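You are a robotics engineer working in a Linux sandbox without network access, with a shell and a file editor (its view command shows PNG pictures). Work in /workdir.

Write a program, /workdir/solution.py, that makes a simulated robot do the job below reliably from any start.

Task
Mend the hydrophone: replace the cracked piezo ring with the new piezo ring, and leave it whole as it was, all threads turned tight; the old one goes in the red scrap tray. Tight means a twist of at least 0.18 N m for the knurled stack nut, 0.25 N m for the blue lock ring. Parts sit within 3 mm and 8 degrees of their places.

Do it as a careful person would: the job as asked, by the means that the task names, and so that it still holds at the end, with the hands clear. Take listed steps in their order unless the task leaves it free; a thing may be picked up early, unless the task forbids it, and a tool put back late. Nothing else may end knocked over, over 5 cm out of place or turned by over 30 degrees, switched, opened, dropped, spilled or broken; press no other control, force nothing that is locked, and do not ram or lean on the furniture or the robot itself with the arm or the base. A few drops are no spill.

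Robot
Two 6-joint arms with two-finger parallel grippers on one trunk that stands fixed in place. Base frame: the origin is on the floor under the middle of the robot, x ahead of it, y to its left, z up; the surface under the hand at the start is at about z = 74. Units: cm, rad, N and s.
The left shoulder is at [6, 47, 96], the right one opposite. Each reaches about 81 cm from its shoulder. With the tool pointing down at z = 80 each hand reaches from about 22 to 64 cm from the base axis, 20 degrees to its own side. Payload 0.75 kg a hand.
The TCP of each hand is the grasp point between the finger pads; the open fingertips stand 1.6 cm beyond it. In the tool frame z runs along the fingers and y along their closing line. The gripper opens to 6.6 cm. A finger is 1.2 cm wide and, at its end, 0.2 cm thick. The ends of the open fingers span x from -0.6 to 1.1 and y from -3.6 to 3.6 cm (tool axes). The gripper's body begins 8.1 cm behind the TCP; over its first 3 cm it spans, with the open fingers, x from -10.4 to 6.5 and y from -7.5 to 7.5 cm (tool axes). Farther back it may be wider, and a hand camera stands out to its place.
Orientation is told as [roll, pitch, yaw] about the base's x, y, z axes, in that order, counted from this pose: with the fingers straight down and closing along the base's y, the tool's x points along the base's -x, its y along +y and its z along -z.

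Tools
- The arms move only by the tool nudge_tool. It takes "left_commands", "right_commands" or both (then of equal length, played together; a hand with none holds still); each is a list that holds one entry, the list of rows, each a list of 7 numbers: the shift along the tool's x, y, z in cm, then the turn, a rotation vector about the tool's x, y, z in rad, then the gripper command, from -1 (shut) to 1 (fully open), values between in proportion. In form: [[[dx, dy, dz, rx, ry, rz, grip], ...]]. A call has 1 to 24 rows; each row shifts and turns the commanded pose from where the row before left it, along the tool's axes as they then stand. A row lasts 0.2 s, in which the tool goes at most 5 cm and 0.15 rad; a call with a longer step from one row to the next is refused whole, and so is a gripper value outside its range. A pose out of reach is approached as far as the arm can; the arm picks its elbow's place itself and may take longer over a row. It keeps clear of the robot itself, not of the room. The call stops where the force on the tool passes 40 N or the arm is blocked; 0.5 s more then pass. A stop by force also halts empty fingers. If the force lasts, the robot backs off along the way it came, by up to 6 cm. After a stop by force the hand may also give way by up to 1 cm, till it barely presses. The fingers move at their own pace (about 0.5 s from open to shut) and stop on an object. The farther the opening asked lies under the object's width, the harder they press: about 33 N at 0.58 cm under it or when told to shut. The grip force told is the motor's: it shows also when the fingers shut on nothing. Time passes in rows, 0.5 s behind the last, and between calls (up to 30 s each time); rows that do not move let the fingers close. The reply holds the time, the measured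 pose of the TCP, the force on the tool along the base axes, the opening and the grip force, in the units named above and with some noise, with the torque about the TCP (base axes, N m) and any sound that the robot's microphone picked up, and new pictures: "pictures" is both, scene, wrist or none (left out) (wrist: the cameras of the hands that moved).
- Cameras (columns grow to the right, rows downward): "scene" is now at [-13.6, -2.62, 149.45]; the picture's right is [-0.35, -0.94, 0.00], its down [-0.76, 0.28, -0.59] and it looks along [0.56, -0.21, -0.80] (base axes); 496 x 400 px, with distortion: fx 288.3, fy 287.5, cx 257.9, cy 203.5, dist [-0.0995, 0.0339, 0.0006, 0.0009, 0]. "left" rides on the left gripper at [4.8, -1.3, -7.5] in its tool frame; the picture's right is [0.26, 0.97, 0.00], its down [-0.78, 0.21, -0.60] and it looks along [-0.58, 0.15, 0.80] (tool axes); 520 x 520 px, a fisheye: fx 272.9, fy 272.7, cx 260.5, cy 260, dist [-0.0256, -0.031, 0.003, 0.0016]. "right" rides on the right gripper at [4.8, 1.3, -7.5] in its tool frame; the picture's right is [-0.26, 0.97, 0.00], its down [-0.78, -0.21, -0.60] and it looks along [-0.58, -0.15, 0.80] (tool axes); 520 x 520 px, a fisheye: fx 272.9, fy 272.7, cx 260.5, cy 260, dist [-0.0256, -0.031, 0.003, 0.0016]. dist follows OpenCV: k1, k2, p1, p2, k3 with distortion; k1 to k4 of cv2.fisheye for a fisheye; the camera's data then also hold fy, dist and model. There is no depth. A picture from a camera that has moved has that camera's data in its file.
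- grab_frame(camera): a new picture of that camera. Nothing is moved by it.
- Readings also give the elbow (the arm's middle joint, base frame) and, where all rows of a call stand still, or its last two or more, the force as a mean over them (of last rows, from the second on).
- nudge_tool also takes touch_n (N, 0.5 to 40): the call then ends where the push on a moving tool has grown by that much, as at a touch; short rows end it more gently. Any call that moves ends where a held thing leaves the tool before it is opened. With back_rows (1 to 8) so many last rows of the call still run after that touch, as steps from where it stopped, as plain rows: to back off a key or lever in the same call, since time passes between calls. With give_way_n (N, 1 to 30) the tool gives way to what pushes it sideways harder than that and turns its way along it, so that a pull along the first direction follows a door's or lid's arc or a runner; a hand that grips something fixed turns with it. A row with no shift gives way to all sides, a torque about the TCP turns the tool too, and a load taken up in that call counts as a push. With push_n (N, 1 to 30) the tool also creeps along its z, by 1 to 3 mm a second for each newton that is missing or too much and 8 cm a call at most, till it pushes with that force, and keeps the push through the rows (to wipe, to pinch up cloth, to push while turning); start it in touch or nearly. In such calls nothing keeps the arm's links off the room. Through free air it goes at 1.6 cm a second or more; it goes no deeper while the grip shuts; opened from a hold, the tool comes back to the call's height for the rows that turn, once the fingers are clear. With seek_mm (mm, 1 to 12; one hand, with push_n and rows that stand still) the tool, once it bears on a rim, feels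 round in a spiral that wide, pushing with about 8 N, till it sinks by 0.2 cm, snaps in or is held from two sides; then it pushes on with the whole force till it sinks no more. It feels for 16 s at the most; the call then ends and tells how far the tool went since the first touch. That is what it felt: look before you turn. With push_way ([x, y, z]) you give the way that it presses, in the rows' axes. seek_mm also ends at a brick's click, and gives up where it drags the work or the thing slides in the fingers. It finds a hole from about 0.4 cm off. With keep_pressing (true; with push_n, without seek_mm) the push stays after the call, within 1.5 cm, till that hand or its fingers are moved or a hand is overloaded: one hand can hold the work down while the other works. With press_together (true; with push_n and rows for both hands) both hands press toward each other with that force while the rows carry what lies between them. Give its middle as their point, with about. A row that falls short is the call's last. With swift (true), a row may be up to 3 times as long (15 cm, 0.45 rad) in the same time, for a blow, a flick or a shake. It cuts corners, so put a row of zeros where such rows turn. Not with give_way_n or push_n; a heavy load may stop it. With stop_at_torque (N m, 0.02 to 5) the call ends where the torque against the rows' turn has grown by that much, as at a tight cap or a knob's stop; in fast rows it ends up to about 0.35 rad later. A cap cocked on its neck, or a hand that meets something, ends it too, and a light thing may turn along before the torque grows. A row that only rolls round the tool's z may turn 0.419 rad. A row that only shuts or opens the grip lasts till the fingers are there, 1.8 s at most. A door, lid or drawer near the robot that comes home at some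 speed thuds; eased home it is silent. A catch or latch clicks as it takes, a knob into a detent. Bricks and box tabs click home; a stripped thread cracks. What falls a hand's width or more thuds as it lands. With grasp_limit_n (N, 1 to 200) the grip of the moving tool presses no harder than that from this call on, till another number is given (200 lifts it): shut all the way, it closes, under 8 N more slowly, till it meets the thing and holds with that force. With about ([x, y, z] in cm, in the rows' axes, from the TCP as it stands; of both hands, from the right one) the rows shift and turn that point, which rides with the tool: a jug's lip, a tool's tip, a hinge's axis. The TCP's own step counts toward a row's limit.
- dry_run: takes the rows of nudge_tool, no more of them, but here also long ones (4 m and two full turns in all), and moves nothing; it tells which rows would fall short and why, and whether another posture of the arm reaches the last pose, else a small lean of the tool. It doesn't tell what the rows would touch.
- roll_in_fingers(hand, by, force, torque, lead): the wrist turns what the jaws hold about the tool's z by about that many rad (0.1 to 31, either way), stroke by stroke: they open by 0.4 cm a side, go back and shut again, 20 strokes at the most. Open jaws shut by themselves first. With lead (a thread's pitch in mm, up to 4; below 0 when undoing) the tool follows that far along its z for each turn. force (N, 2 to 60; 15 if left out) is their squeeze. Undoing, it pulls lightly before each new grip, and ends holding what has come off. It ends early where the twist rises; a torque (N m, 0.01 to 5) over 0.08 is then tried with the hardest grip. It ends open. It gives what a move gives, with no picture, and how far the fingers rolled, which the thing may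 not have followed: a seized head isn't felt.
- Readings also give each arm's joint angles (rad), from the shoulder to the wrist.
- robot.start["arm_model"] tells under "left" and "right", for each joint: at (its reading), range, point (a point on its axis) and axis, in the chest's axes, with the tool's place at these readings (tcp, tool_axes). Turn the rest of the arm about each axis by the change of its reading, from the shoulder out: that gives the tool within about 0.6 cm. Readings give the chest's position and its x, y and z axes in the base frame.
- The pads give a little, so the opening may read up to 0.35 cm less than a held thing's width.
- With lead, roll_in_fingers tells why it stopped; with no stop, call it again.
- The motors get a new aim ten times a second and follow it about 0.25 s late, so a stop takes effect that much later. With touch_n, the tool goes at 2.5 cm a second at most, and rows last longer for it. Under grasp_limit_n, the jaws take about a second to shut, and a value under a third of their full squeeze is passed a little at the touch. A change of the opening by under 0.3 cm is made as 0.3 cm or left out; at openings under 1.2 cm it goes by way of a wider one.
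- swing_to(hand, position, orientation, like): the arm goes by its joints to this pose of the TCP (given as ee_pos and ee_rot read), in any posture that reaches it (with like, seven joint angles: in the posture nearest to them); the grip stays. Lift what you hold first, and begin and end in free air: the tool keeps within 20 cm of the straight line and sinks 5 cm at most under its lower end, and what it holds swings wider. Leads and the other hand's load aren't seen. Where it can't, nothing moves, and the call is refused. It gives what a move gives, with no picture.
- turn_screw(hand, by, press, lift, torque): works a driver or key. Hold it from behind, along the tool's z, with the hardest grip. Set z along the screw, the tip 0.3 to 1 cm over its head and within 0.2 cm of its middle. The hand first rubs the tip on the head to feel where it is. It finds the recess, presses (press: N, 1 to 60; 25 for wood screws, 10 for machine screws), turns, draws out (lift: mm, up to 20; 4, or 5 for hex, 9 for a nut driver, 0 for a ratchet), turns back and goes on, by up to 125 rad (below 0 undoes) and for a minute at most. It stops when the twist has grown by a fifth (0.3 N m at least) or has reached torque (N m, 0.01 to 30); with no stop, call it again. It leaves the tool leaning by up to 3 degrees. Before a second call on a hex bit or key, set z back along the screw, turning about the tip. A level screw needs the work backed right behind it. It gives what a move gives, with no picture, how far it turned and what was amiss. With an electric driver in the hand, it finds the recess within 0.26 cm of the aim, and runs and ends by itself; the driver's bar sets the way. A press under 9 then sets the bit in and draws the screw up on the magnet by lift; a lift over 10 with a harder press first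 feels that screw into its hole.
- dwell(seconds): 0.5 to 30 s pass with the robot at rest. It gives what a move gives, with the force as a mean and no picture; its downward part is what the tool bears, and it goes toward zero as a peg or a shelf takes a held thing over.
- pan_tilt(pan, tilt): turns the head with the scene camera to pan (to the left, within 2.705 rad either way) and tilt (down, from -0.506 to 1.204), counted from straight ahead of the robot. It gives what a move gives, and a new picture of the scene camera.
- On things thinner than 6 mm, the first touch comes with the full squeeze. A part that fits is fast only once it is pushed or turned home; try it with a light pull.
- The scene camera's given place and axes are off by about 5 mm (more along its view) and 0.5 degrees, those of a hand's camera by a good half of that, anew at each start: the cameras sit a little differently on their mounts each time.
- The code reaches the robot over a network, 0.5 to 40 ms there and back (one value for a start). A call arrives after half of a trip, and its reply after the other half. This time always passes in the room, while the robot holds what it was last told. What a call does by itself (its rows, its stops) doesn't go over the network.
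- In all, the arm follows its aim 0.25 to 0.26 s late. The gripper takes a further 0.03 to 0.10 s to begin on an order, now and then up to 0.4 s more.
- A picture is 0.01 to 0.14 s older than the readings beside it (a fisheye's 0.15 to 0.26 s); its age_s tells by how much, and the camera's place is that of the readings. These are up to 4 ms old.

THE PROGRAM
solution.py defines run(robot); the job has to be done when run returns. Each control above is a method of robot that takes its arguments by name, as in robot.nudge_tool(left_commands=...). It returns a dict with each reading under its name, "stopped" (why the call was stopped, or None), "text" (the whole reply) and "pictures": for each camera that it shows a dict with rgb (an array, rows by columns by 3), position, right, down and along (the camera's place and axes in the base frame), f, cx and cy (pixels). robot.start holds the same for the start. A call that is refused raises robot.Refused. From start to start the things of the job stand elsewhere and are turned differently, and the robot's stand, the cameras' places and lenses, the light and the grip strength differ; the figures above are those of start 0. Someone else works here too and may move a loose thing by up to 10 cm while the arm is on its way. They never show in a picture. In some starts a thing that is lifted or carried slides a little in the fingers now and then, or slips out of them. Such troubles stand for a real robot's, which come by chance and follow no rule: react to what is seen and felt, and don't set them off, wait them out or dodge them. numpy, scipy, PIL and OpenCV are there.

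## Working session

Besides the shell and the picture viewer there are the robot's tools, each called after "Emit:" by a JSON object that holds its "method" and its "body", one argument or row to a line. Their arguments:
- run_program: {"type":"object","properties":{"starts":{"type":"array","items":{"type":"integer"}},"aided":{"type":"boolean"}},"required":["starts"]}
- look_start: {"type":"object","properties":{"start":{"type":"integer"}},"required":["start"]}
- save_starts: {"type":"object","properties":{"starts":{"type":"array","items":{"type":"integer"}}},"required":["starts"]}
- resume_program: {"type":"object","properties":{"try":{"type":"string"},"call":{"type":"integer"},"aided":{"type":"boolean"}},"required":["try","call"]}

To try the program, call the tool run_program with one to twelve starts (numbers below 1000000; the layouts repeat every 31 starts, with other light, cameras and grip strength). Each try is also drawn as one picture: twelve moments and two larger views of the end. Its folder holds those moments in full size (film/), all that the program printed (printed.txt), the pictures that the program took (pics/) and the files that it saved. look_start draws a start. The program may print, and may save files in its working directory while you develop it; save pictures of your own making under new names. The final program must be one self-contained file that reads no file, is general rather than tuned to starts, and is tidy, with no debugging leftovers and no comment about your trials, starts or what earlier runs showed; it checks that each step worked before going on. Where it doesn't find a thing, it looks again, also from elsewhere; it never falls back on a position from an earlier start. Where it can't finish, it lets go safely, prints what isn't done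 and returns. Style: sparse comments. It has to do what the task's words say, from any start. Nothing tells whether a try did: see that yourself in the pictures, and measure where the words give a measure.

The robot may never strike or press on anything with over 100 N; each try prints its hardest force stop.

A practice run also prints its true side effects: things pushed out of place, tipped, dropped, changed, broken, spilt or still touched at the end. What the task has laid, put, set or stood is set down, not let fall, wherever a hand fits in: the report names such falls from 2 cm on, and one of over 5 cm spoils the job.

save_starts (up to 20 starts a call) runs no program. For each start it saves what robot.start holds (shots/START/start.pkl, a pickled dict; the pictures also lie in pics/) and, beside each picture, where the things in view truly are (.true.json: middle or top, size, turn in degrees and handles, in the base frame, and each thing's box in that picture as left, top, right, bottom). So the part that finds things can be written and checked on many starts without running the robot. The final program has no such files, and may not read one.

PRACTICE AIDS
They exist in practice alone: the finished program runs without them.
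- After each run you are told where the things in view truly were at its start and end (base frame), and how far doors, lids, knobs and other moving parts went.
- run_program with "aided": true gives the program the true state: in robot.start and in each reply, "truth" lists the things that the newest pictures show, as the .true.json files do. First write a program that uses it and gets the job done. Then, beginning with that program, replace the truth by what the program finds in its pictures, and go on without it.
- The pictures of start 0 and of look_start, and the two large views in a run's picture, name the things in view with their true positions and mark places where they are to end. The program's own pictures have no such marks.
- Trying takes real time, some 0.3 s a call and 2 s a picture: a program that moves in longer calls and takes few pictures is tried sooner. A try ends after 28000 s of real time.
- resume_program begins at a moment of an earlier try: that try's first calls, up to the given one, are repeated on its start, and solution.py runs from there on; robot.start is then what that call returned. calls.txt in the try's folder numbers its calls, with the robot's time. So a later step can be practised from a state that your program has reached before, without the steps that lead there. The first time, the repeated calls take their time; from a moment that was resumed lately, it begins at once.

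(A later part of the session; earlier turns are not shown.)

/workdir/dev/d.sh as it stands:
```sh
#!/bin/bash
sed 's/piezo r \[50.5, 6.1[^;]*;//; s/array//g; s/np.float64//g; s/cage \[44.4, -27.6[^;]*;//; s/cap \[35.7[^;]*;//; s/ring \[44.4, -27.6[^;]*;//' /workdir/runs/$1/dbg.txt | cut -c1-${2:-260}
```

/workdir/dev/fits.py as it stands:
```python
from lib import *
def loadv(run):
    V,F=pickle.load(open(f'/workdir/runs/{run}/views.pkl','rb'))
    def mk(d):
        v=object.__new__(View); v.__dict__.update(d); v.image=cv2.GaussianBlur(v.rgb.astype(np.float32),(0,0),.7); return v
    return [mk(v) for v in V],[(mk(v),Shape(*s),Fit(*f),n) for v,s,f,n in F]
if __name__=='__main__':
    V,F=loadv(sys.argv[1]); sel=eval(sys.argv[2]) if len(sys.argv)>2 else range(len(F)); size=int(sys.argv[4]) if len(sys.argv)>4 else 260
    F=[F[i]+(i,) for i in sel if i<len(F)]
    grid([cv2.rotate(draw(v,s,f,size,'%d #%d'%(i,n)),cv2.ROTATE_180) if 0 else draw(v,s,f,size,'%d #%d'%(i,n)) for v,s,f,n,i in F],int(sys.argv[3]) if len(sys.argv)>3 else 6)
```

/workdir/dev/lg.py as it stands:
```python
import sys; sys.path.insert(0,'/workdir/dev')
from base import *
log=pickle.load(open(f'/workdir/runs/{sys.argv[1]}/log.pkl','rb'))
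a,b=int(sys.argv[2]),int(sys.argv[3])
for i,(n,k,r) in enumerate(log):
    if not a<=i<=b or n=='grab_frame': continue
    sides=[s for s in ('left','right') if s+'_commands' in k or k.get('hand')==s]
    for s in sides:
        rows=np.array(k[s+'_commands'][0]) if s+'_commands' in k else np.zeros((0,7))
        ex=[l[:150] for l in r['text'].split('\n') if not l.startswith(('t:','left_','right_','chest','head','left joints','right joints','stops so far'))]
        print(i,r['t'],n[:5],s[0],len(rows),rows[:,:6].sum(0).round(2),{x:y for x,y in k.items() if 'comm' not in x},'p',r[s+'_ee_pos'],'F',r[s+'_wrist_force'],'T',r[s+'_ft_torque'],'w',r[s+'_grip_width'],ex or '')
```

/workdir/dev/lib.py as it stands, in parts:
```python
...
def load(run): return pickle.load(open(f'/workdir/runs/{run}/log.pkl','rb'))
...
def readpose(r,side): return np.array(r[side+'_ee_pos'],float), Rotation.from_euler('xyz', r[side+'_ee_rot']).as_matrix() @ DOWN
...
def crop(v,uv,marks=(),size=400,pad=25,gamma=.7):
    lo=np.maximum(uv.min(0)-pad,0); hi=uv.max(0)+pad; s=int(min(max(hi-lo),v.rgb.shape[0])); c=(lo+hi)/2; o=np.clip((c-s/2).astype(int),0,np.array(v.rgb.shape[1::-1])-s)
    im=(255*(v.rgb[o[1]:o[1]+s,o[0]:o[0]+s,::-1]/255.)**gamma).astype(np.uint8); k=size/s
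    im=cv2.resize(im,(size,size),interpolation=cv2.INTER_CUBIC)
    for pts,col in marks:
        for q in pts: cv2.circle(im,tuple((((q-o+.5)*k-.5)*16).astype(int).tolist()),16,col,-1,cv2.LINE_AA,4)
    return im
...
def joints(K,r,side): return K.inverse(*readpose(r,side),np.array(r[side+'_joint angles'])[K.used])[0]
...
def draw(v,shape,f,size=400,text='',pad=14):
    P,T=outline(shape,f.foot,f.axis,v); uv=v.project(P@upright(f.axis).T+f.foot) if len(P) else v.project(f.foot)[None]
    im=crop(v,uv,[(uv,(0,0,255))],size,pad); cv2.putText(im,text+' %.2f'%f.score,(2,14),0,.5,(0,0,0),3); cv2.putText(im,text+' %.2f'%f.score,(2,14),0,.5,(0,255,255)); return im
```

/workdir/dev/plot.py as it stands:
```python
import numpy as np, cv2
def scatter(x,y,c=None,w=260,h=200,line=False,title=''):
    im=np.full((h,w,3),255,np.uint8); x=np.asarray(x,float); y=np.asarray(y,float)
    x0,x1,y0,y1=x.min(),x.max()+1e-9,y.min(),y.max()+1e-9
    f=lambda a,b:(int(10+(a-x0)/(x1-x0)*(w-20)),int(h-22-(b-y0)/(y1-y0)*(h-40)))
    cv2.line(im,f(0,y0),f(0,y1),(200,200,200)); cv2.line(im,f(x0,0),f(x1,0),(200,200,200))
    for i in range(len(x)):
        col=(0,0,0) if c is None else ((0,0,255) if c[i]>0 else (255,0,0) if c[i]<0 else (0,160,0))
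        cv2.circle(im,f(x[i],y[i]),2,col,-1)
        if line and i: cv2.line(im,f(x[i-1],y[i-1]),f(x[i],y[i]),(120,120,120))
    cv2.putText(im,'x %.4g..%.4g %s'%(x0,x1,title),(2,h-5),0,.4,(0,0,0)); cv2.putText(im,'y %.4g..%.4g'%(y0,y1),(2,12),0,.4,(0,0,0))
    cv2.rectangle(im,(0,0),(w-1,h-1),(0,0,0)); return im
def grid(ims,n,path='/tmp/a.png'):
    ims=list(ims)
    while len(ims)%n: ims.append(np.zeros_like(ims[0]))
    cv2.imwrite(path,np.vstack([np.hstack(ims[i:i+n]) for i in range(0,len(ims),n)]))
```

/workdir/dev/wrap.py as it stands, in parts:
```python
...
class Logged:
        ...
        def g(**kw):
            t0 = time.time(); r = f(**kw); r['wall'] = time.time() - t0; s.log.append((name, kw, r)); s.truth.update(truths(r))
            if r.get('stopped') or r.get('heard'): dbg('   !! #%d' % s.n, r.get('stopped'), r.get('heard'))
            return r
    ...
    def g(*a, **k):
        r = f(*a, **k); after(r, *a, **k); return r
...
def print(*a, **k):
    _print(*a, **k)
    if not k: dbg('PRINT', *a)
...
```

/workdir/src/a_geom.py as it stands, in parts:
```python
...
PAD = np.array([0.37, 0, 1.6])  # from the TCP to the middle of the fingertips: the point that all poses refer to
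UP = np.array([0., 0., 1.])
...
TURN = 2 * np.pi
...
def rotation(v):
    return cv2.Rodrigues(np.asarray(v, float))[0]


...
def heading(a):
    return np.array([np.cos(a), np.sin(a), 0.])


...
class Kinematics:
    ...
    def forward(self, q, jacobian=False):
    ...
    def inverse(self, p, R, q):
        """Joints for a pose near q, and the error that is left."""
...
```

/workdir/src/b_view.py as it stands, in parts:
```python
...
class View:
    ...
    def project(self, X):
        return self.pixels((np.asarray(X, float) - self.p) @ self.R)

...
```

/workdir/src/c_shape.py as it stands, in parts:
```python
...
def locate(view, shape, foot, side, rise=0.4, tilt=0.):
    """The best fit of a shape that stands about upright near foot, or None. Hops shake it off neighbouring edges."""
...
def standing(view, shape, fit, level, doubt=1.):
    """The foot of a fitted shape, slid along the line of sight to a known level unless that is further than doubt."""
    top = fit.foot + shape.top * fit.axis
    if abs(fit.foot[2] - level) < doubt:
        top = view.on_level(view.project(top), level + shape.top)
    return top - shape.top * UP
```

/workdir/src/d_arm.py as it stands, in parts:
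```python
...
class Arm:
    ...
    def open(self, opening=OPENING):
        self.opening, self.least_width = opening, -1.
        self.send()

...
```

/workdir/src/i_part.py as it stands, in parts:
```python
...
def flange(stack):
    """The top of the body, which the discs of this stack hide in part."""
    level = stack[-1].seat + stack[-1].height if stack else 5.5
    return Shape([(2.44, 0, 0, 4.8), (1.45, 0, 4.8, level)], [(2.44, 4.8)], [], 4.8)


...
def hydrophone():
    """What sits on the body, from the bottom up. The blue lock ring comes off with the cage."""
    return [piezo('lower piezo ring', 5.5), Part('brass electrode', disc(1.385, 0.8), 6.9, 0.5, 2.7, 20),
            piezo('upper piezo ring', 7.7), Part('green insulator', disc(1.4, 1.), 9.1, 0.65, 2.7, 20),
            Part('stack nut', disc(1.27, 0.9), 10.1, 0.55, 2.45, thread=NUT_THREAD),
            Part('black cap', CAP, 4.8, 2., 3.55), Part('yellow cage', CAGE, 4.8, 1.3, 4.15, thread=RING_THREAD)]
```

```bash
cd /workdir; dev/d.sh 034_start1 215 | grep -v "^  File\|^    [a-z~^]" | sed -n 1,130p
```

```text
resumed /workdir/runs/033_start1/ck_235.pkl off4
     fit #237 h0.8 [44.34 -8.67 80.85] tilt [ 0.4 -0.1] s 0.57
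     settle #238 True [-0.01  0.09  0.21] bias [ 0.13 -0.33  0.39]
     settle #239 True [0.04 0.11 0.06] bias [ 0.12 -0.37  0.37]
   grip #240 r [44.43 -8.7  81.21] yaw 158 F [-0.6, -0.9, 1.3] T [0.01, -0.01, -0.01] w 2.7
     shift #241 to [44.36 -8.68 83.21] off [-0.01 -0.03 -0.41] F [2.8, 3.0, -4.0] electrode [44.2, -8.7, 82.9] y72 t0  y69 t0
     shift #242 to [44.36 -8.68 86.21] off [-0.1  -0.13 -0.4 ] F [2.9, 3.6, -3.4] electrode [44.1, -8.8, 85.9] y72 t0  y69 t0
     settle #243 True [ 0.05 -0.05  0.1 ] bias [ 0.12 -0.37  0.37]
     shift #244 to [ 39.67 -17.27  74.01] off [0.21 0.01 0.32] F [-5.1, -3.8, 6.1] electrode [39.9, -17.2, 74.4] y-74 t1  y69 t0
== off5 done #245 t=510 real 697 calls 57 body [43.6, -8.4, 79.5] y69 t0
     fit #247 h1.4 [44.41 -8.71 79.52] tilt [-0.   0.1] s 0.65
     settle #248 True [-0.08 -0.12  0.07] bias [ 0.14 -0.33  0.34]
     settle #249 True [ 0.   -0.15 -0.06] bias [ 0.14 -0.28  0.37]
   grip #250 r [44.48 -8.73 79.9 ] yaw 158 F [-0.3, 1.2, 0.6] T [0.06, -0.05, -0.07] w 2.73
     shift #251 to [44.4 -8.7 81.9] off [-0.01 -0.12 -0.59] F [0.6, 1.3, -4.8] cracked [44.2, -8.8, 81.6] y69 t0  y69 t0
     shift #252 to [44.4 -8.7 86.3] off [ 0.13 -0.07 -0.58] F [-0.6, -0.2, -4.4] cracked [44.4, -8.7, 86.0] y69 t1  y69 t0
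     settle #253 True [0.01 0.11 0.  ] bias [ 0.14 -0.28  0.37]
     shift #254 to [ 38.43 -22.3   74.1 ] off [0.12 0.14 0.25] F [-0.9, 0.3, 8.1] cracked [38.5, -22.1, 74.7] y-52 t1  y69 t0
== off6 done #255 t=530 real 739 calls 99 body [43.6, -8.4, 79.5] y69 t0
== bare done #259 t=536 real 752 calls 112 body [43.6, -8.4, 79.5] y69 t0
     fit #261 h1.4 [ 39.67 -31.04  73.97] tilt [-0.6  0. ] s 0.80
     settle #262 True [-0.07  0.15  0.15] bias [ 0.17 -0.33  0.31]
     settle #266 True [-0.01 -0.04 -0.  ] bias [ 0.09 -0.49  0.19]
   grip #267 r [ 39.69 -31.13  74.48] yaw 26 F [2.6, 2.1, -0.1] T [-0.03, 0.1, -0.02] w 2.62
     fit #269 h1.4 [41.14 -7.39 86.16] tilt [-0.3  1.5] s 0.58
     fit #269 h4.8 [44.38 -8.7  73.96] tilt [ 0.2 -0. ] s 0.88
   lined up new piezo ring [44.39 -8.71 84.9 ] hang [-0.08 -0.04  0.75] tilt [ 1.5  0.3 -0. ] body [43.6, -8.4, 79.5] y69 t0; piezo r [41.1, -7.4, 86.9] y159 t1; piezo r [43.2, -27.4, 74.7] y-42 t0; ring [49.6, -16.
     settle #274 False [ 0.04 -0.2  -0.  ] bias [ 0.04 -0.24  0.75]
     shift #275 to [44.45 -8.79 84.65] off [ 0.15 -0.11  1.02] F [2.7, 2.4, 11.9] piezo r [44.5, -8.9, 85.7] y159 t1  y69 t0
     settle #280 False [ 0.03 -0.06  0.25] bias [ 0.04 -0.24  0.75]
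     shift #281 to [44.45 -8.79 84.67] off [ 0.18 -0.02  0.98] F [-0.9, -0.2, 12.8] piezo r [44.5, -8.8, 85.7] y159 t1  y69 t0
     settle #286 False [-0.1  -0.    0.22] bias [ 0.16 -0.15  0.37]
     shift #287 to [44.61 -8.79 84.65] off [0.13 0.04 1.04] F [-7.1, -6.6, 12.9] piezo r [44.6, -8.7, 85.7] y159 t1  y69 t0
     settle #292 False [ 0.1  -0.03  0.04] bias [ 0.08 -0.11  0.88]
     shift #293 to [44.33 -8.68 84.69] off [ 0.03 -0.03  0.61] F [0.7, 1.0, 2.7] piezo r [44.3, -8.7, 85.3] y159 t1  y69 t0
     settle #298 False [ 0.23  0.05 -0.05] bias [ 0.1  -0.26  0.2 ]
     shift #299 to [44.46 -8.95 84.3 ] off [0.31 0.09 1.36] F [0.6, -0.5, 17.4] piezo r [44.6, -8.8, 85.6] y159 t2  y69 t0
     settle #304 False [ 0.08 -0.17 -0.09] bias [-0.06 -0.12  0.16]
     shift #305 to [44.55 -8.66 84.65] off [0.25 0.01 0.97] F [-3.9, -3.8, 15.3] piezo r [44.7, -8.6, 85.7] y159 t2  y69 t1
     settle #310 False [0.07 0.15 0.4 ] bias [-0.06 -0.12  0.16]
     shift #311 to [44.29 -8.81 84.62] off [ 0.09  0.07 -0.24] F [1.5, 1.1, 1.9] piezo r [44.3, -8.7, 84.4] y159 t2  y69 t0
     shift #312 to [44.29 -8.81 82.88] off [ 0.09  0.05 -0.22] F [2.1, 1.2, 1.7] piezo r [44.3, -8.7, 82.7] y159 t2  y69 t0
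     shift #313 to [44.29 -8.81 81.16] off [ 0.13  0.06 -0.21] F [1.3, 0.9, 1.7] piezo r [44.3, -8.7, 80.9] y159 t2  y69 t0
     shift #314 to [44.29 -8.81 79.75] off [0.14 0.09 0.43] F [1.3, 1.8, 12.1] piezo r [44.3, -8.7, 80.2] y159 t0  y69 t0
     fit #317 h1.4 [44.31 -8.68 79.33] tilt [ 0.4 -0.1] s 0.51
== on0 done #317 t=621 real 949 calls 307 body [43.6, -8.4, 79.5] y69 t0
     fit #319 h0.8 [ 40.03 -17.25  73.84] tilt [0.1 0.1] s 0.76
     settle #320 True [ 0.01 -0.17 -0.19] bias [-0.06 -0.06  0.23]
     settle #321 True [ 0.05 -0.02 -0.1 ] bias [-0.08 -0.06  0.26]
   grip #322 r [ 40.08 -17.28  74.22] yaw 21 F [-0.9, -0.6, 0.0] T [-0.04, 0.04, 0.06] w 2.7
     fit #324 h0.8 [41.15 -7.15 86.53] tilt [ 1.9 -1.1] s 0.70
     fit #324 h4.8 [44.41 -8.68 73.92] tilt [0.1 0. ] s 0.92
   lined up brass electrode [44.43 -8.69 84.9 ] hang [-0.05 -0.05  0.21] tilt [-1.1 -1.9 -0. ] body [43.6, -8.4, 79.5] y69 t0; electrode [41.1, -7.2, 86.9] y62 t1
     settle #329 False [-0.11  0.07 -0.08] bias [ 0.06 -0.17  0.7 ]
     shift #330 to [44.45 -8.74 84.12] off [-0.06  0.05  0.26] F [0.8, 0.6, 2.3] electrode [44.3, -8.7, 84.6] y62 t3  y69 t0
     shift #331 to [44.45 -8.74 82.88] off [0.02 0.08 0.25] F [-0.6, 0.5, 2.2] electrode [44.4, -8.6, 83.3] y63 t3  y69 t0
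     shift #332 to [44.45 -8.74 81.63] off [0.   0.08 0.38] F [1.3, 1.7, 1.7] electrode [44.4, -8.6, 82.2] y62 t3  y69 t0
     shift #333 to [44.45 -8.74 80.62] off [0.04 0.08 0.52] F [1.0, 2.3, 4.2] electrode [44.4, -8.6, 81.3] y62 t2  y69 t0
     fit #336 h0.8 [44.38 -8.72 80.98] tilt [ 0.4 -0.8] s 0.61
== on1 done #336 t=652 real 1012 calls 368 body [43.6, -8.4, 79.5] y69 t0
     fit #338 h1.4 [ 43.32 -27.37  73.89] tilt [-0.3 -0.4] s 0.78
     settle #340 True [0.12 0.05 0.16] bias [-0.07 -0.26  0.22]
     settle #341 True [-0.01  0.02  0.05] bias [-0.07 -0.26  0.21]
   grip #342 r [ 43.39 -27.44  74.49] yaw 48 F [0.7, -1.1, 0.6] T [0.05, -0.08, 0.05] w 2.73
     fit #344 h1.4 [41.13 -7.41 86.44] tilt [0.2 1.3] s 0.62
     fit #344 h4.8 [44.41 -8.7  73.95] tilt [ 0.2 -0. ] s 0.89
   lined up upper piezo ring [44.42 -8.7  84.9 ] hang [ 0.01 -0.03  0.49] tilt [ 1.3 -0.2 -0. ] body [43.6, -8.4, 79.5] y69 t0; piezo r [41.1, -7.4, 87.2] y69 t1; ring [49.6, -16.3, 74.7] y104 t0; cracked [38.5, -22
     settle #349 False [0.01 0.11 0.24] bias [-0.07 -0.26  0.21]
     shift #350 to [44.4  -8.73 84.39] off [-0.03  0.02 -0.24] F [0.9, 1.1, 2.2] piezo r [44.4, -8.7, 84.4] y69 t0  y69 t0
     shift #351 to [44.4  -8.73 82.65] off [-0.03 -0.03 -0.2 ] F [0.7, 2.1, 2.2] piezo r [44.3, -8.7, 82.7] y69 t0  y69 t0
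     fit #354 h1.4 [44.35 -8.66 81.62] tilt [ 0.3 -0.6] s 0.57
== on2 done #354 t=681 real 1088 calls 443 body [43.6, -8.4, 79.5] y69 t0
     fit #356 h1.0 [ 43.65 -22.25  73.9 ] tilt [ 1.  -0.3] s 0.77
     settle #357 True [-0.16  0.07  0.01] bias [-0.01 -0.29  0.2 ]
     settle #358 True [-0.07  0.11 -0.  ] bias [ 0.01 -0.33  0.2 ]
   grip #359 r [ 43.47 -22.16  74.38] yaw 3 F [-3.0, -2.0, -0.2] T [0.05, -0.04, -0.05] w 2.7
     fit #361 h1.0 [41.37 -7.29 86.38] tilt [ 0.9 -0.8] s 0.70
     fit #361 h4.8 [44.45 -8.69 73.95] tilt [ 0.2 -0. ] s 0.85
   lined up green insulator [44.46 -8.7  84.9 ] hang [-0.11 -0.05  0.38] tilt [-0.8 -0.9 -0. ] body [43.6, -8.4, 79.5] y69 t0; insulator [41.3, -7.3, 86.9] y89 t0
     settle #366 False [ 0.05 -0.03  0.18] bias [-0.02 -0.14  0.77]
     shift #367 to [44.54 -8.78 84.28] off [0.25 0.1  1.05] F [3.4, 3.6, 11.3] insulator [44.6, -8.6, 85.5] y89 t2  y69 t0
     settle #370 True [ 0.03 -0.01  0.15] bias [-0.01 -0.08  0.69]
     shift #371 to [44.54 -8.78 84.33] off [0.23 0.12 0.99] F [2.4, 3.1, 10.6] insulator [44.6, -8.6, 85.5] y89 t2  y69 t0
     settle #374 True [-0.01  0.03  0.18] bias [ 0.05 -0.08  0.64]
     shift #375 to [44.7  -8.78 84.32] off [0.21 0.24 1.02] F [2.8, 3.5, 11.2] insulator [44.7, -8.5, 85.5] y89 t2  y69 t0
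     settle #380 False [ 0.02 -0.1  -0.02] bias [ 0.09 -0.25  0.71]
     shift #381 to [44.42 -8.67 84.34] off [ 0.08 -0.01  0.22] F [1.2, 2.9, 1.5] insulator [44.4, -8.6, 84.7] y89 t2  y69 t0
     shift #382 to [44.42 -8.67 83.06] off [ 0.13 -0.    0.45] F [2.0, 3.7, 6.6] insulator [44.4, -8.6, 83.6] y89 t2  y69 t0
     fit #385 h1.0 [44.45 -8.62 83.07] tilt [ 1.  -0.2] s 0.70
== on3 done #385 t=730 real 1221 calls 573 body [43.6, -8.4, 79.5] y69 t0
     fit #387 h0.9 [ 48.62 -30.58  73.93] tilt [-0.2  0.1] s 0.81
     settle #389 True [0.09 0.24 0.1 ] bias [ 0.02 -0.4   0.4 ]
     settle #391 True [-0.12  0.03  0.07] bias [ 0.03 -0.45  0.32]
   grip #392 r [ 48.65 -30.51  74.41] yaw 61 F [0.5, -0.4, 0.0] T [0.06, -0.05, -0.06] w 2.48
     fit #394 h0.9 [41.34 -9.19 87.07] tilt [-2.5  0.3] s 0.68
     fit #394 h4.8 [44.45 -8.65 73.91] tilt [0.2 0.1] s 0.74
   lined up stack nut [44.48 -8.65 84.9 ] hang [-0.03 -0.05  0.41] tilt [0.3 2.5 0. ] body [43.7, -8.4, 79.5] y69 t0; nut [41.2, -9.2, 87.4] y99 t1
     settle #396 True [ 0.01 -0.03  0.13] bias [-0.01 -0.36  0.24]
     shift #397 to [44.6  -9.14 84.5 ] off [0.18 0.06 0.79] F [-0.1, 0.3, 12.7] nut [44.7, -9.1, 85.4] y99 t2  y69 t0
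     settle #402 False [ 0.06  0.04 -0.1 ] bias [-0.06 -0.3   0.53]
     shift #403 to [44.53 -8.69 84.51] off [-0.04  0.03  0.54] F [1.9, 3.2, 8.7] nut [44.4, -8.7, 85.1] y98 t0  y69 t0
     turn #405 u 7.10 yaw -1.71 cmd 0.01 False [44.42 -8.62 84.98] Tz 0.12 Fz 0.9 2.48 body [43.7, -8.4, 79.5] y69 t0; nut [44.4, -8.6, 85.1] y172 t0
     settle #407 True [-0.15  0.09 -0.01] bias [-0.06 -0.3   0.53]
   grip #408 r [44.33 -8.61 85.04] yaw -172 F [4.8, 6.9, -0.5] T [0.05, -0.06, -0.07] w 2.48
     turn #409 u 5.95 yaw -1.71 cmd 0.01 False [44.39 -8.71 84.97] Tz 0.08 Fz -0.5 2.48 body [43.7, -8.4, 79.5] y69 t0; nut [44.4, -8.6, 85.0] y-114 t0
     settle #410 True [-0.11  0.13 -0.06] bias [-0.06 -0.3   0.53]
   grip #411 r [44.4  -8.61 84.9 ] yaw -172 F [1.1, 3.0, 0.4] T [0.14, -0.08, -0.03] w 2.48
     turn #412 u 5.16 yaw -1.71 cmd 0.01 False [44.4  -8.63 84.83] Tz 0.07 Fz -0.3 2.48 body [43.6, -8.4, 79.5] y69 t0; nut [44.4, -8.6, 84.9] y-39 t0
     settle #413 True [-0.13 -0.04 -0.11] bias [-0.06 -0.3   0.53]
   grip #414 r [44.34 -8.72 84.78] yaw -172 F [2.7, 3.7, 0.4] T [0.09, -0.1, -0.05] w 2.48
     turn #415 u 4.36 yaw -1.71 cmd 0.01 False [44.36 -8.69 84.69] Tz 0.08 Fz -0.2 2.45 body [43.6, -8.4, 79.5] y69 t0; nut [44.3, -8.7, 84.8] y35 t0
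     settle #416 True [ 0.   -0.02 -0.07] bias [-0.06 -0.3   0.53]
   grip #417 r [44.46 -8.71 84.73] yaw -172 F [0.9, 3.0, -0.3] T [0.14, -0.14, -0.07] w 2.45
     turn #418 u 3.56 yaw -1.71 cmd 0.01 False [44.36 -8.63 84.65] Tz 0.1 Fz -1.0 2.45 body [43.6, -8.4, 79.5] y69 t0; nut [44.3, -8.7, 84.7] y111 t0
     settle #419 True [-0.02  0.04 -0.15] bias [-0.06 -0.3   0.53]
   grip #420 r [44.48 -8.63 84.59] yaw -172 F [8.1, 9.2, 0.3] T [-0.06, 0.01, -0.11] w 2.4
     turn #421 u 2.77 yaw -1.71 cmd 0.01 False [44.36 -8.61 84.54] Tz 0.1 Fz -0.1 2.4 body [43.6, -8.4, 79.5] y69 t0; nut [44.3, -8.7, 84.7] y-171 t0
     settle #422 True [-0.09 -0.05 -0.1 ] bias [-0.06 -0.3   0.53]
   grip #423 r [44.37 -8.73 84.55] yaw -172 F [2.7, 4.3, -0.3] T [0.09, -0.1, -0.08] w 2.4
     turn #424 u 1.97 yaw -1.71 cmd 0.01 False [44.32 -8.66 84.47] Tz 0.1 Fz -0.5 2.4 body [43.6, -8.5, 79.5] y69 t0; nut [44.3, -8.7, 84.6] y-98 t0
     settle #426 True [-0.08 -0.06 -0.15] bias [-0.03 -0.27  0.58]
   grip #427 r [44.41 -8.74 84.41] yaw -172 F [2.4, 0.2, -0.6] T [0.04, -0.03, -0.03] w 2.4
   !! #428 stopped in row 18 (right hand): the held thing left the tool; the commanded pose is now the measured one None
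PRINT Trying again: the right hand lost its load at [44.9 -9.3 84.7].
     shift #431 to [44.93 -9.51 89.  ] off [-0.03  0.07 -0.06] F [-0.1, 0.1, -3.1] None  y68 t6
     fit #433 h0.9 [44.51 -7.71 84.17] tilt [0.3 2.7] s 0.62
     settle #434 True [0.07 0.03 0.21] bias [-0.02 -0.01 -0.07]
     settle #435 True [-0.05 -0.04  0.12] bias [-0.01  0.01 -0.12]
     settle #437 True [0.09 0.08 0.13] bias [-0.04 -0.02 -0.16]
   grip #438 r [44.7  -7.73 84.71] yaw -171 F [-2.1, -1.8, 0.0] T [-0.01, 0.08, -0.08] w 2.45
```

```bash
cd /workdir; dev/d.sh 034_start1 215 | grep -v "^  File\|^    [a-z~^]" | sed -n 131,175p; python dev/lg.py 034_start1 190 228 | cut -c1-330 | grep -v "\[ *-*0\. *-*0\. *-*0\. .*{} p" | head -40; cat runs/034_start1/printed.txt | tail -3; ls runs/034_start1
```

```text
   !! #439 stopped in row 9 (right hand): the held thing left the tool; the commanded pose is now the measured one None
PRINT Trying again: the right hand lost its load at [44.6 -8.1 84.9].
     shift #442 to [44.64 -8.17 89.  ] off [0.1  0.13 0.02] F [-0.7, 0.4, -3.8] None y70 t11
     fit #444 h0.9 [45.38 -6.75 84.53] tilt [-0.1 -0.3] s 0.52
     settle #446 True [ 0.12 -0.03 -0.15] bias [-0.1  -0.   -0.31]
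     settle #447 True [-0.01  0.04 -0.09] bias [-0.1  -0.01 -0.28]
     settle #451 False [-0.09  0.   -0.25] bias [-0.1  -0.01 -0.28]
   GRIP FAILED #452 r [45.17 -6.9  84.34] yaw -171 F [3.6, 3.6, -2.7] T [-0.23, 0.05, 0.04] w 2.6
PRINT Trying again: the stack nut could not be gripped to turn it.
     shift #455 to [45.09 -7.13 89.  ] off [-0.03  0.02 -0.35] F [1.3, 0.8, -3.4] None  y69 t8
     fit #457 h0.9 [45.07 -7.04 84.26] tilt [1.8 2.8] s 0.62
     settle #459 True [ 0.01  0.22 -0.16] bias [-0.07 -0.13  0.1 ]
     settle #460 True [-0.03 -0.1   0.18] bias [-0.06 -0.1   0.03]
     settle #461 True [ 0.02 -0.    0.16] bias [-0.06 -0.1   0.03]
   grip #462 r [45.07 -7.07 84.75] yaw -171 F [5.3, 7.2, 0.3] T [0.01, -0.03, -0.18] w 2.48
   !! #463 stopped in row 9 (right hand): the held thing left the tool; the commanded pose is now the measured one None
Traceback (most recent call last):
<run_path>.Dropped: the right hand lost its load at [45.2 -6.7 84.9]

PRINT ^^^^^^^^
<run_path>.Dropped: the right hand lost its load at [45.2 -6.7 84.9]

== on3 done #463 t=891 real 1766 calls 1115 body [44.0, -8.1, 79.5] y70 t1
real 1126 s
190 828.0 nudge r 15 [ 0.95  2.82 -0.    0.02 -0.02 -5.  ] {'swift': True} p [43.97, -8.75, 85.82] F [3.2, 4.2, -2.1] T [0.02, -0.05, -0.08] w 3.8 
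191 829.3 nudge r 4 [-0.07 -0.15  0.29 -0.   -0.    0.  ] {} p [44.02, -8.81, 85.82] F [1.3, 2.5, -1.3] T [0.03, 0.02, -0.02] w 3.8 
192 830.2 nudge r 1 [0. 0. 0. 0. 0. 0.] {'grasp_limit_n': 200} p [44.03, -8.83, 85.82] F [2.4, 0.2, -0.6] T [0.04, -0.03, -0.03] w 2.4 
193 834.6 nudge r 18 [ 1.22 -2.49 -0.27 -0.02 -0.01  5.  ] {'swift': True} p [44.88, -9.68, 86.07] F [-1.7, -1.6, -0.9] T [0.08, 0.0, -0.13] w 0.0 ['stopped in row 18 (right hand): the held thing left the tool; the commanded pose is now the measured one']
194 835.3 nudge r 1 [ 0.04  0.04 -0.32 -0.    0.    0.  ] {} p [44.87, -9.69, 86.08] F [-3.6, -3.8, -2.4] T [0.08, -0.02, -0.09] w 0.0 
196 838.2 nudge r 3 [-0.15  0.16 -5.17 -0.01  0.01 -0.01] {} p [44.86, -9.81, 90.36] F [-0.1, 0.1, -3.1] T [0.11, -0.03, -0.06] w 1.7 
197 842.4 nudge r 17 [ 0.67  2.04  3.14 -0.   -0.04 -4.48] {'swift': True} p [44.15, -8.45, 89.06] F [1.4, 1.2, 1.7] T [-0.09, 0.02, -0.07] w 4.2 
198 843.1 nudge r 1 [-0. -0. -0.  0.  0.  0.] {'pictures': 'wrist'} p [44.14, -8.46, 89.04] F [0.9, -0.1, 2.7] T [-0.06, 0.0, -0.08] w 4.2 
199 845.6 nudge r 6 [-0.05 -1.09  1.03  0.01  0.01 -0.  ] {} p [44.2, -7.54, 87.38] F [-2.7, -2.9, 0.4] T [0.07, -0.03, 0.06] w 3.8 
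200 847.1 nudge r 5 [-0.01  0.13  1.4  -0.   -0.    0.  ] {} p [44.08, -7.61, 86.09] F [-3.6, -3.8, -0.4] T [0.06, 0.02, 0.0] w 3.8 
201 848.2 nudge r 3 [ 0.27  0.24 -0.63  0.01  0.01 -0.53] {'swift': True} p [44.1, -7.8, 85.75] F [9.0, 9.5, -1.0] T [-0.05, 0.02, -0.07] w 3.8 
202 849.6 nudge r 4 [-0.03 -0.22  0.26 -0.   -0.    0.  ] {} p [44.2, -7.68, 86.1] F [-2.2, -2.2, -0.2] T [0.03, 0.05, 0.09] w 3.8 
203 850.5 nudge r 1 [ 0.  0. -0.  0.  0.  0.] {'grasp_limit_n': 200} p [44.31, -7.84, 86.11] F [-2.1, -1.8, 0.0] T [-0.01, 0.08, -0.08] w 2.45 
204 853.1 nudge r 18 [ 1.04 -2.61 -0.14 -0.01 -0.02  5.  ] {'swift': True} p [44.82, -7.88, 86.25] F [-4.0, -4.6, 0.0] T [0.02, 0.0, 0.01] w 0.0 ['stopped in row 9 (right hand): the held thing left the tool; the commanded pose is now the measured one']
205 853.9 nudge r 1 [-0.05 -0.01 -0.33  0.   -0.01  0.  ] {} p [44.82, -7.88, 86.25] F [-1.7, 0.0, -1.1] T [0.1, 0.0, 0.02] w 0.0 
207 855.9 nudge r 3 [-0.15 -0.09 -4.99  0.01 -0.02  0.  ] {} p [44.94, -7.78, 90.42] F [-0.7, 0.4, -3.8] T [0.06, -0.01, -0.01] w 1.7 
208 858.6 nudge r 10 [-0.29  1.35  3.17 -0.03 -0.01 -1.8 ] {'swift': True} p [44.3, -7.5, 89.15] F [1.2, 1.1, 2.5] T [-0.08, 0.08, -0.05] w 4.2 
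209 859.3 nudge r 1 [-0.  0.  0.  0.  0.  0.] {'pictures': 'wrist'} p [44.29, -7.5, 89.12] F [2.1, 0.5, 2.0] T [-0.01, 0.09, -0.06] w 4.2 
210 861.4 nudge r 6 [ 0.62 -1.36  1.03  0.01  0.01  0.01] {} p [45.09, -6.5, 87.68] F [-9.0, -9.1, -0.2] T [0.08, -0.01, 0.03] w 3.8 
211 862.7 nudge r 4 [-0.09  0.12  0.49 -0.   -0.    0.  ] {} p [45.03, -6.57, 87.01] F [-0.2, -2.2, 0.8] T [-0.03, 0.06, 0.04] w 3.8 
212 864.2 nudge r 5 [-0.04  0.01  1.14  0.   -0.   -0.  ] {} p [44.9, -6.5, 85.87] F [-1.3, -2.6, 0.1] T [-0.02, 0.03, -0.09] w 3.8 
213 865.3 nudge r 3 [ 0.23  0.48  0.03 -0.   -0.   -0.54] {'swift': True} p [44.81, -6.72, 85.37] F [0.4, 1.6, 0.1] T [0.08, -0.04, -0.1] w 3.8 
214 866.6 nudge r 4 [ 0.04 -0.32 -0.43  0.01  0.01  0.  ] {} p [44.88, -6.63, 85.7] F [2.3, 3.2, -0.8] T [-0.08, -0.01, 0.04] w 3.8 
215 868.0 nudge r 4 [-0.07 -0.05 -0.14 -0.   -0.   -0.  ] {} p [44.9, -6.64, 85.62] F [8.8, 9.7, -0.7] T [-0.04, 0.07, -0.01] w 3.8 
216 869.3 nudge r 4 [-0.01  0.01 -0.27  0.    0.    0.  ] {} p [44.8, -6.72, 85.71] F [8.8, 9.7, -2.1] T [0.0, 0.07, 0.0] w 3.8 
217 874.8 nudge r 1 [ 0.  0. -0.  0.  0.  0.] {'grasp_limit_n': 200} p [44.79, -7.0, 85.74] F [3.6, 3.6, -2.7] T [-0.23, 0.05, 0.04] w 2.6 
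218 875.5 nudge r 1 [-0.15  0.26  0.74 -0.01 -0.01 -0.  ] {} p [44.81, -7.01, 85.73] F [7.1, 5.6, 3.3] T [-0.34, 0.08, -0.01] w 2.6 
220 878.9 nudge r 3 [ 0.03  0.15 -5.51  0.    0.01  0.  ] {} p [44.7, -7.19, 90.05] F [1.3, 0.8, -3.4] T [0.07, 0.01, 0.05] w 4.28 
221 880.6 nudge r 6 [-0.17 -0.65  3.2  -0.01 -0.02  0.54] {'swift': True} p [45.0, -6.32, 88.78] F [-0.2, -1.2, 1.2] T [-0.08, -0.01, 0.09] w 4.28 
222 881.3 nudge r 1 [-0.  0. -0.  0.  0.  0.] {'pictures': 'wrist'} p [44.99, -6.32, 88.76] F [-1.8, -1.5, 3.1] T [-0.06, -0.03, 0.07] w 4.28 
223 883.7 nudge r 5 [ 0.34  0.42  0.74  0.02  0.01 -0.  ] {} p [44.59, -6.77, 86.71] F [1.3, 2.1, -1.0] T [0.12, 0.01, -0.06] w 3.77 
224 885.0 nudge r 4 [ 0.09 -0.05 -0.45  0.    0.   -0.  ] {} p [44.69, -6.67, 87.0] F [10.1, 10.6, -0.4] T [0.02, 0.06, -0.08] w 3.77 
225 886.6 nudge r 5 [-0.05  0.21  1.65 -0.01 -0.    0.  ] {} p [44.66, -6.99, 86.15] F [0.9, 0.4, 0.7] T [0.01, 0.08, -0.07] w 3.77 
226 887.8 nudge r 3 [-0.04  0.07 -0.62  0.01  0.01 -0.55] {'swift': True} p [44.68, -7.09, 86.12] F [9.7, 9.1, -0.4] T [-0.12, 0.02, -0.1] w 3.77 
227 888.7 nudge r 1 [-0. -0. -0.  0.  0.  0.] {'grasp_limit_n': 200} p [44.68, -7.19, 86.15] F [5.3, 7.2, 0.3] T [0.01, -0.03, -0.18] w 2.48 
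228 891.4 nudge r 18 [ 1.17 -2.67  0.07 -0.01 -0.02  5.01] {'swift': True} p [45.42, -6.54, 86.31] F [4.9, 5.4, 1.3] T [-0.05, 0.01, -0.11] w 0.0 ['stopped in row 9 (right hand): the held thing left the tool; the commanded pose is now the measured one']
    raise Dropped(f'the {self.side} hand lost its load at {np.round(self.p, 1)}')
<run_path>.Dropped: the right hand lost its load at [45.2 -6.7 84.9]

calls.txt
ck_245.pkl
ck_255.pkl
ck_259.pkl
ck_317.pkl
ck_336.pkl
ck_354.pkl
ck_385.pkl
ck_463.pkl
dbg.txt
film
film.png
log.pkl
pics
printed.txt
solution.py
views.pkl
```

```bash
cd /workdir; cat > /tmp/z.py <<'E'
import sys; sys.path.insert(0,'/workdir/dev')
from fits import *
V,F=loadv('034_start1'); H=hydrophone(); ims=[]; top=[]
ks={237:2,247:1,257:0,259:0,269:0,317:1,324:1,336:2,344:2,354:3,361:3,385:4,394:4}
for v in V:
    if v.n in ks:
        sh=flange(H[:ks[v.n]]); g=locate(v,sh,np.array([44.35,-8.7,74.]),.8,.3)
        P,R,w=v.hand
        print(v.n,'hand',P,'tilt',np.degrees(R[:2,2]).round(1),'flange',g.foot+4.8*g.axis,standing(v,sh,g,74.)[:2],'%.2f'%g.score)
        if v.n in(257,259,269,344):
            f=standing(v,sh,g,74.); marks=[(v.project(np.array([f+z*UP+r*heading(a) for a in np.arange(n)*TURN/n])),c) for z,r,c,n in((4.8,2.44,(0,0,255),40),(5.5,1.6,(255,0,0),30),(10.9,.22,(0,0,255),12))]
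            top.append(crop(v,marks[0][0],marks,380,8,1.))
for v,s,f,n in F:
    if n in(269,324,361,394) and s.top<2: ims.append(draw(v,s,f,380,str(n)))
grid(top+ims,4)
E
python /tmp/z.py
```

```text
237 hand [44.298 -8.551 87.507] tilt [ 0.2 -0.4] flange [44.286 -8.676 78.734] [44.3   -8.687] 0.87
247 hand [44.184 -8.832 87.195] tilt [ 0.1 -0.4] flange [44.313 -8.652 78.657] [44.341 -8.676] 0.85
257 hand [44.536 -8.67  86.877] tilt [ 0.1 -0.4] flange [44.326 -8.659 78.72 ] [44.344 -8.672] 0.86
259 hand [41.072 -7.518 86.541] tilt [ 0.1 -0.7] flange [44.365 -8.733 78.764] [44.366 -8.736] 0.91
269 hand [41.195 -7.448 86.913] tilt [ 0.2 -0.6] flange [44.391 -8.706 78.756] [44.392 -8.71 ] 0.88
317 hand [44.191 -8.527 86.806] tilt [-0.1 -0.6] flange [44.365 -8.628 78.712] [44.383 -8.642] 0.82
324 hand [41.155 -7.189 86.693] tilt [ 0.2 -0.4] flange [44.424 -8.682 78.716] [44.426 -8.689] 0.92
336 hand [44.675 -8.585 87.328] tilt [ 0.1 -0.6] flange [44.374 -8.63  78.742] [44.387 -8.64 ] 0.86
344 hand [41.121 -7.435 86.951] tilt [ 0.1 -0.6] flange [44.423 -8.699 78.746] [44.424 -8.704] 0.89
354 hand [44.393 -8.817 86.946] tilt [ 0.  -0.5] flange [44.379 -8.612 78.724] [44.395 -8.625] 0.84
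361 hand [41.44  -7.367 86.744] tilt [ 0.4 -0.2] flange [44.462 -8.694 78.748] [44.464 -8.699] 0.85
385 hand [44.511 -8.645 87.367] tilt [-0.  -0.5] flange [44.408 -8.619 78.728] [44.423 -8.631] 0.77
394 hand [41.284 -9.223 87.304] tilt [ 0.2 -0.4] flange [44.467 -8.644 78.712] [44.474 -8.65 ] 0.74
```

View /tmp/a.png

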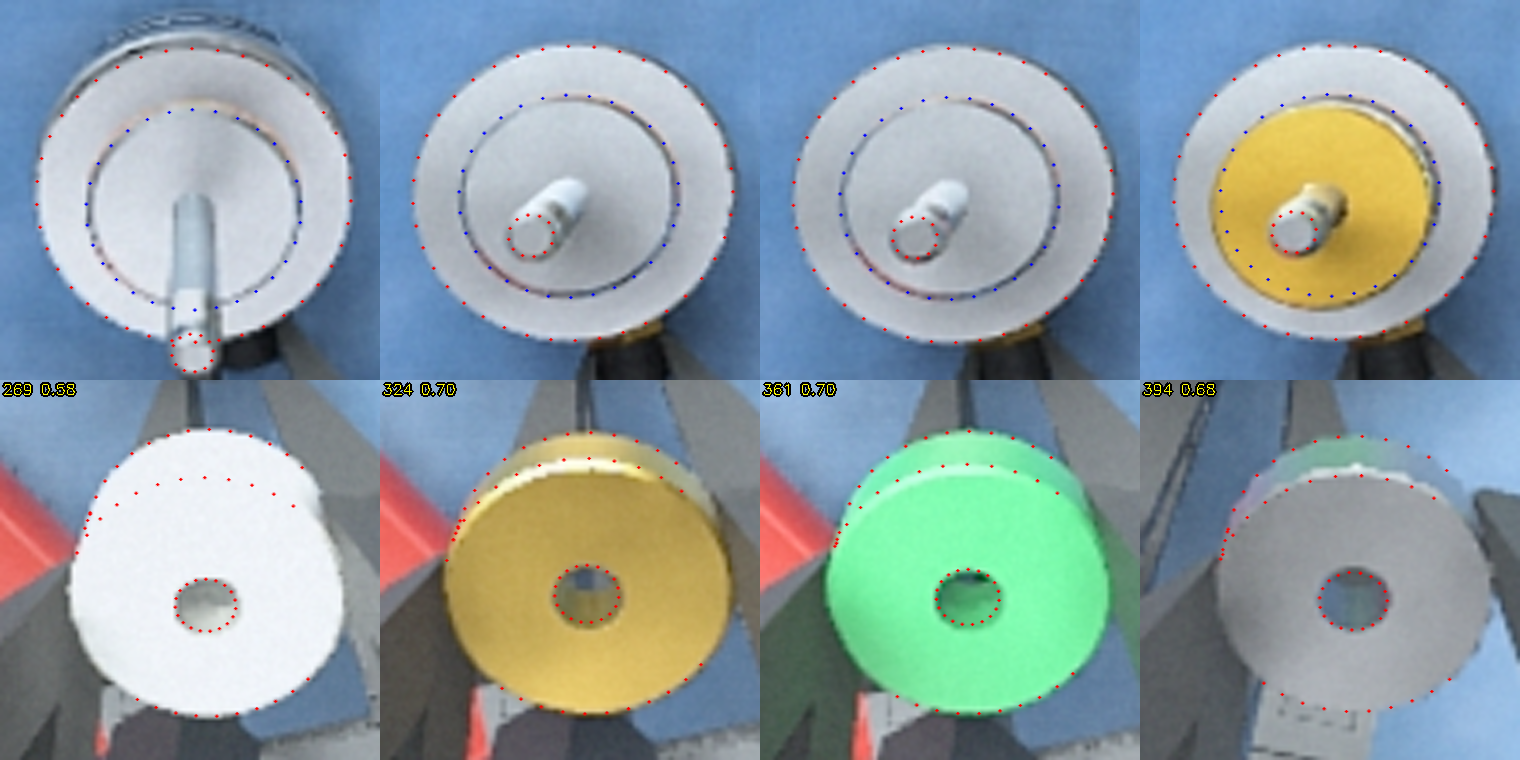

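```bash
cd /workdir; cat > dev/w5.py <<'E'
from lib import *
def chain(*parts):
    L=[]
    for run,n in parts: l=load(run); L+=l[:n+1] if not L else l[1:n+1]
    return L
def table(L,side):
    s0=L[0][2]; K=Kinematics(s0,side); p,R=readpose(s0,side); out=[]; qprev=joints(K,s0,side); qc=qprev
    for i,(n,k,r) in enumerate(L[1:],1):
        if side+'_commands' not in k: continue
        q=joints(K,r,side); seq=[qc]
        for row in k[side+'_commands'][0]:
            p=p+R@np.array(row[:3]); R=R@rotation(row[3:6]); qc=K.inverse(p+R@PAD,R,qc)[0]; seq.append(qc)
        if r['stopped']: p,R=readpose(r,side); qc=q
        else: out.append(dict(i=i,q0=qprev,q=q,seq=np.array(seq),F=np.array(r[side+'_wrist_force']),w=r[side+'_grip_width'],swift=k.get('swift',False),p=K.forward(q)[0],K=K))
        qprev=q
    return out
if __name__=='__main__':
    L=chain(('031_start1',113),('032_start1',54),('033_start1',68),('034_start1',168))
    T=table(L,'right'); pickle.dump([{k:v for k,v in t.items() if k!='K'} for t in T],open('/tmp/T.pkl','wb'))
    ims=[]
    for j in range(6):
        X=[];Y=[];C=[];N=[]
        for t in T:
            d=t['q'][j]-t['q0'][j]
            if abs(t['F'][2])>5.5 or abs(d)<.002 or t['swift']: continue
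            s=np.sign(d); peak=(t['seq'][-4:,j]*s).max()*s
            X.append(t['i']);Y.append((peak-t['q'][j])*1e3);C.append(s)
        X,Y,C=map(np.array,(X,Y,C)); ims.append(scatter(X,Y,C,w=480,h=300,title='j%d'%(j+1)))
        print(j+1,'up %.1f +-%.1f'%(np.median(Y[C>0]),Y[C>0].std()),'down %.1f +-%.1f'%(np.median(Y[C<0]),Y[C<0].std()),len(X))
    grid(ims,3)
E
cd dev; python w5.py
```

```text
1 up -4.7 +-6.3 down -18.3 +-3.1 35
2 up 24.8 +-11.5 down -6.1 +-12.4 99
3 up 28.8 +-16.7 down 20.6 +-18.9 148
4 up 7.6 +-4.9 down 4.9 +-4.7 79
5 up -37.3 +-13.5 down -40.3 +-9.7 178
6 up -4.1 +-8.0 down -13.5 +-6.4 81
```

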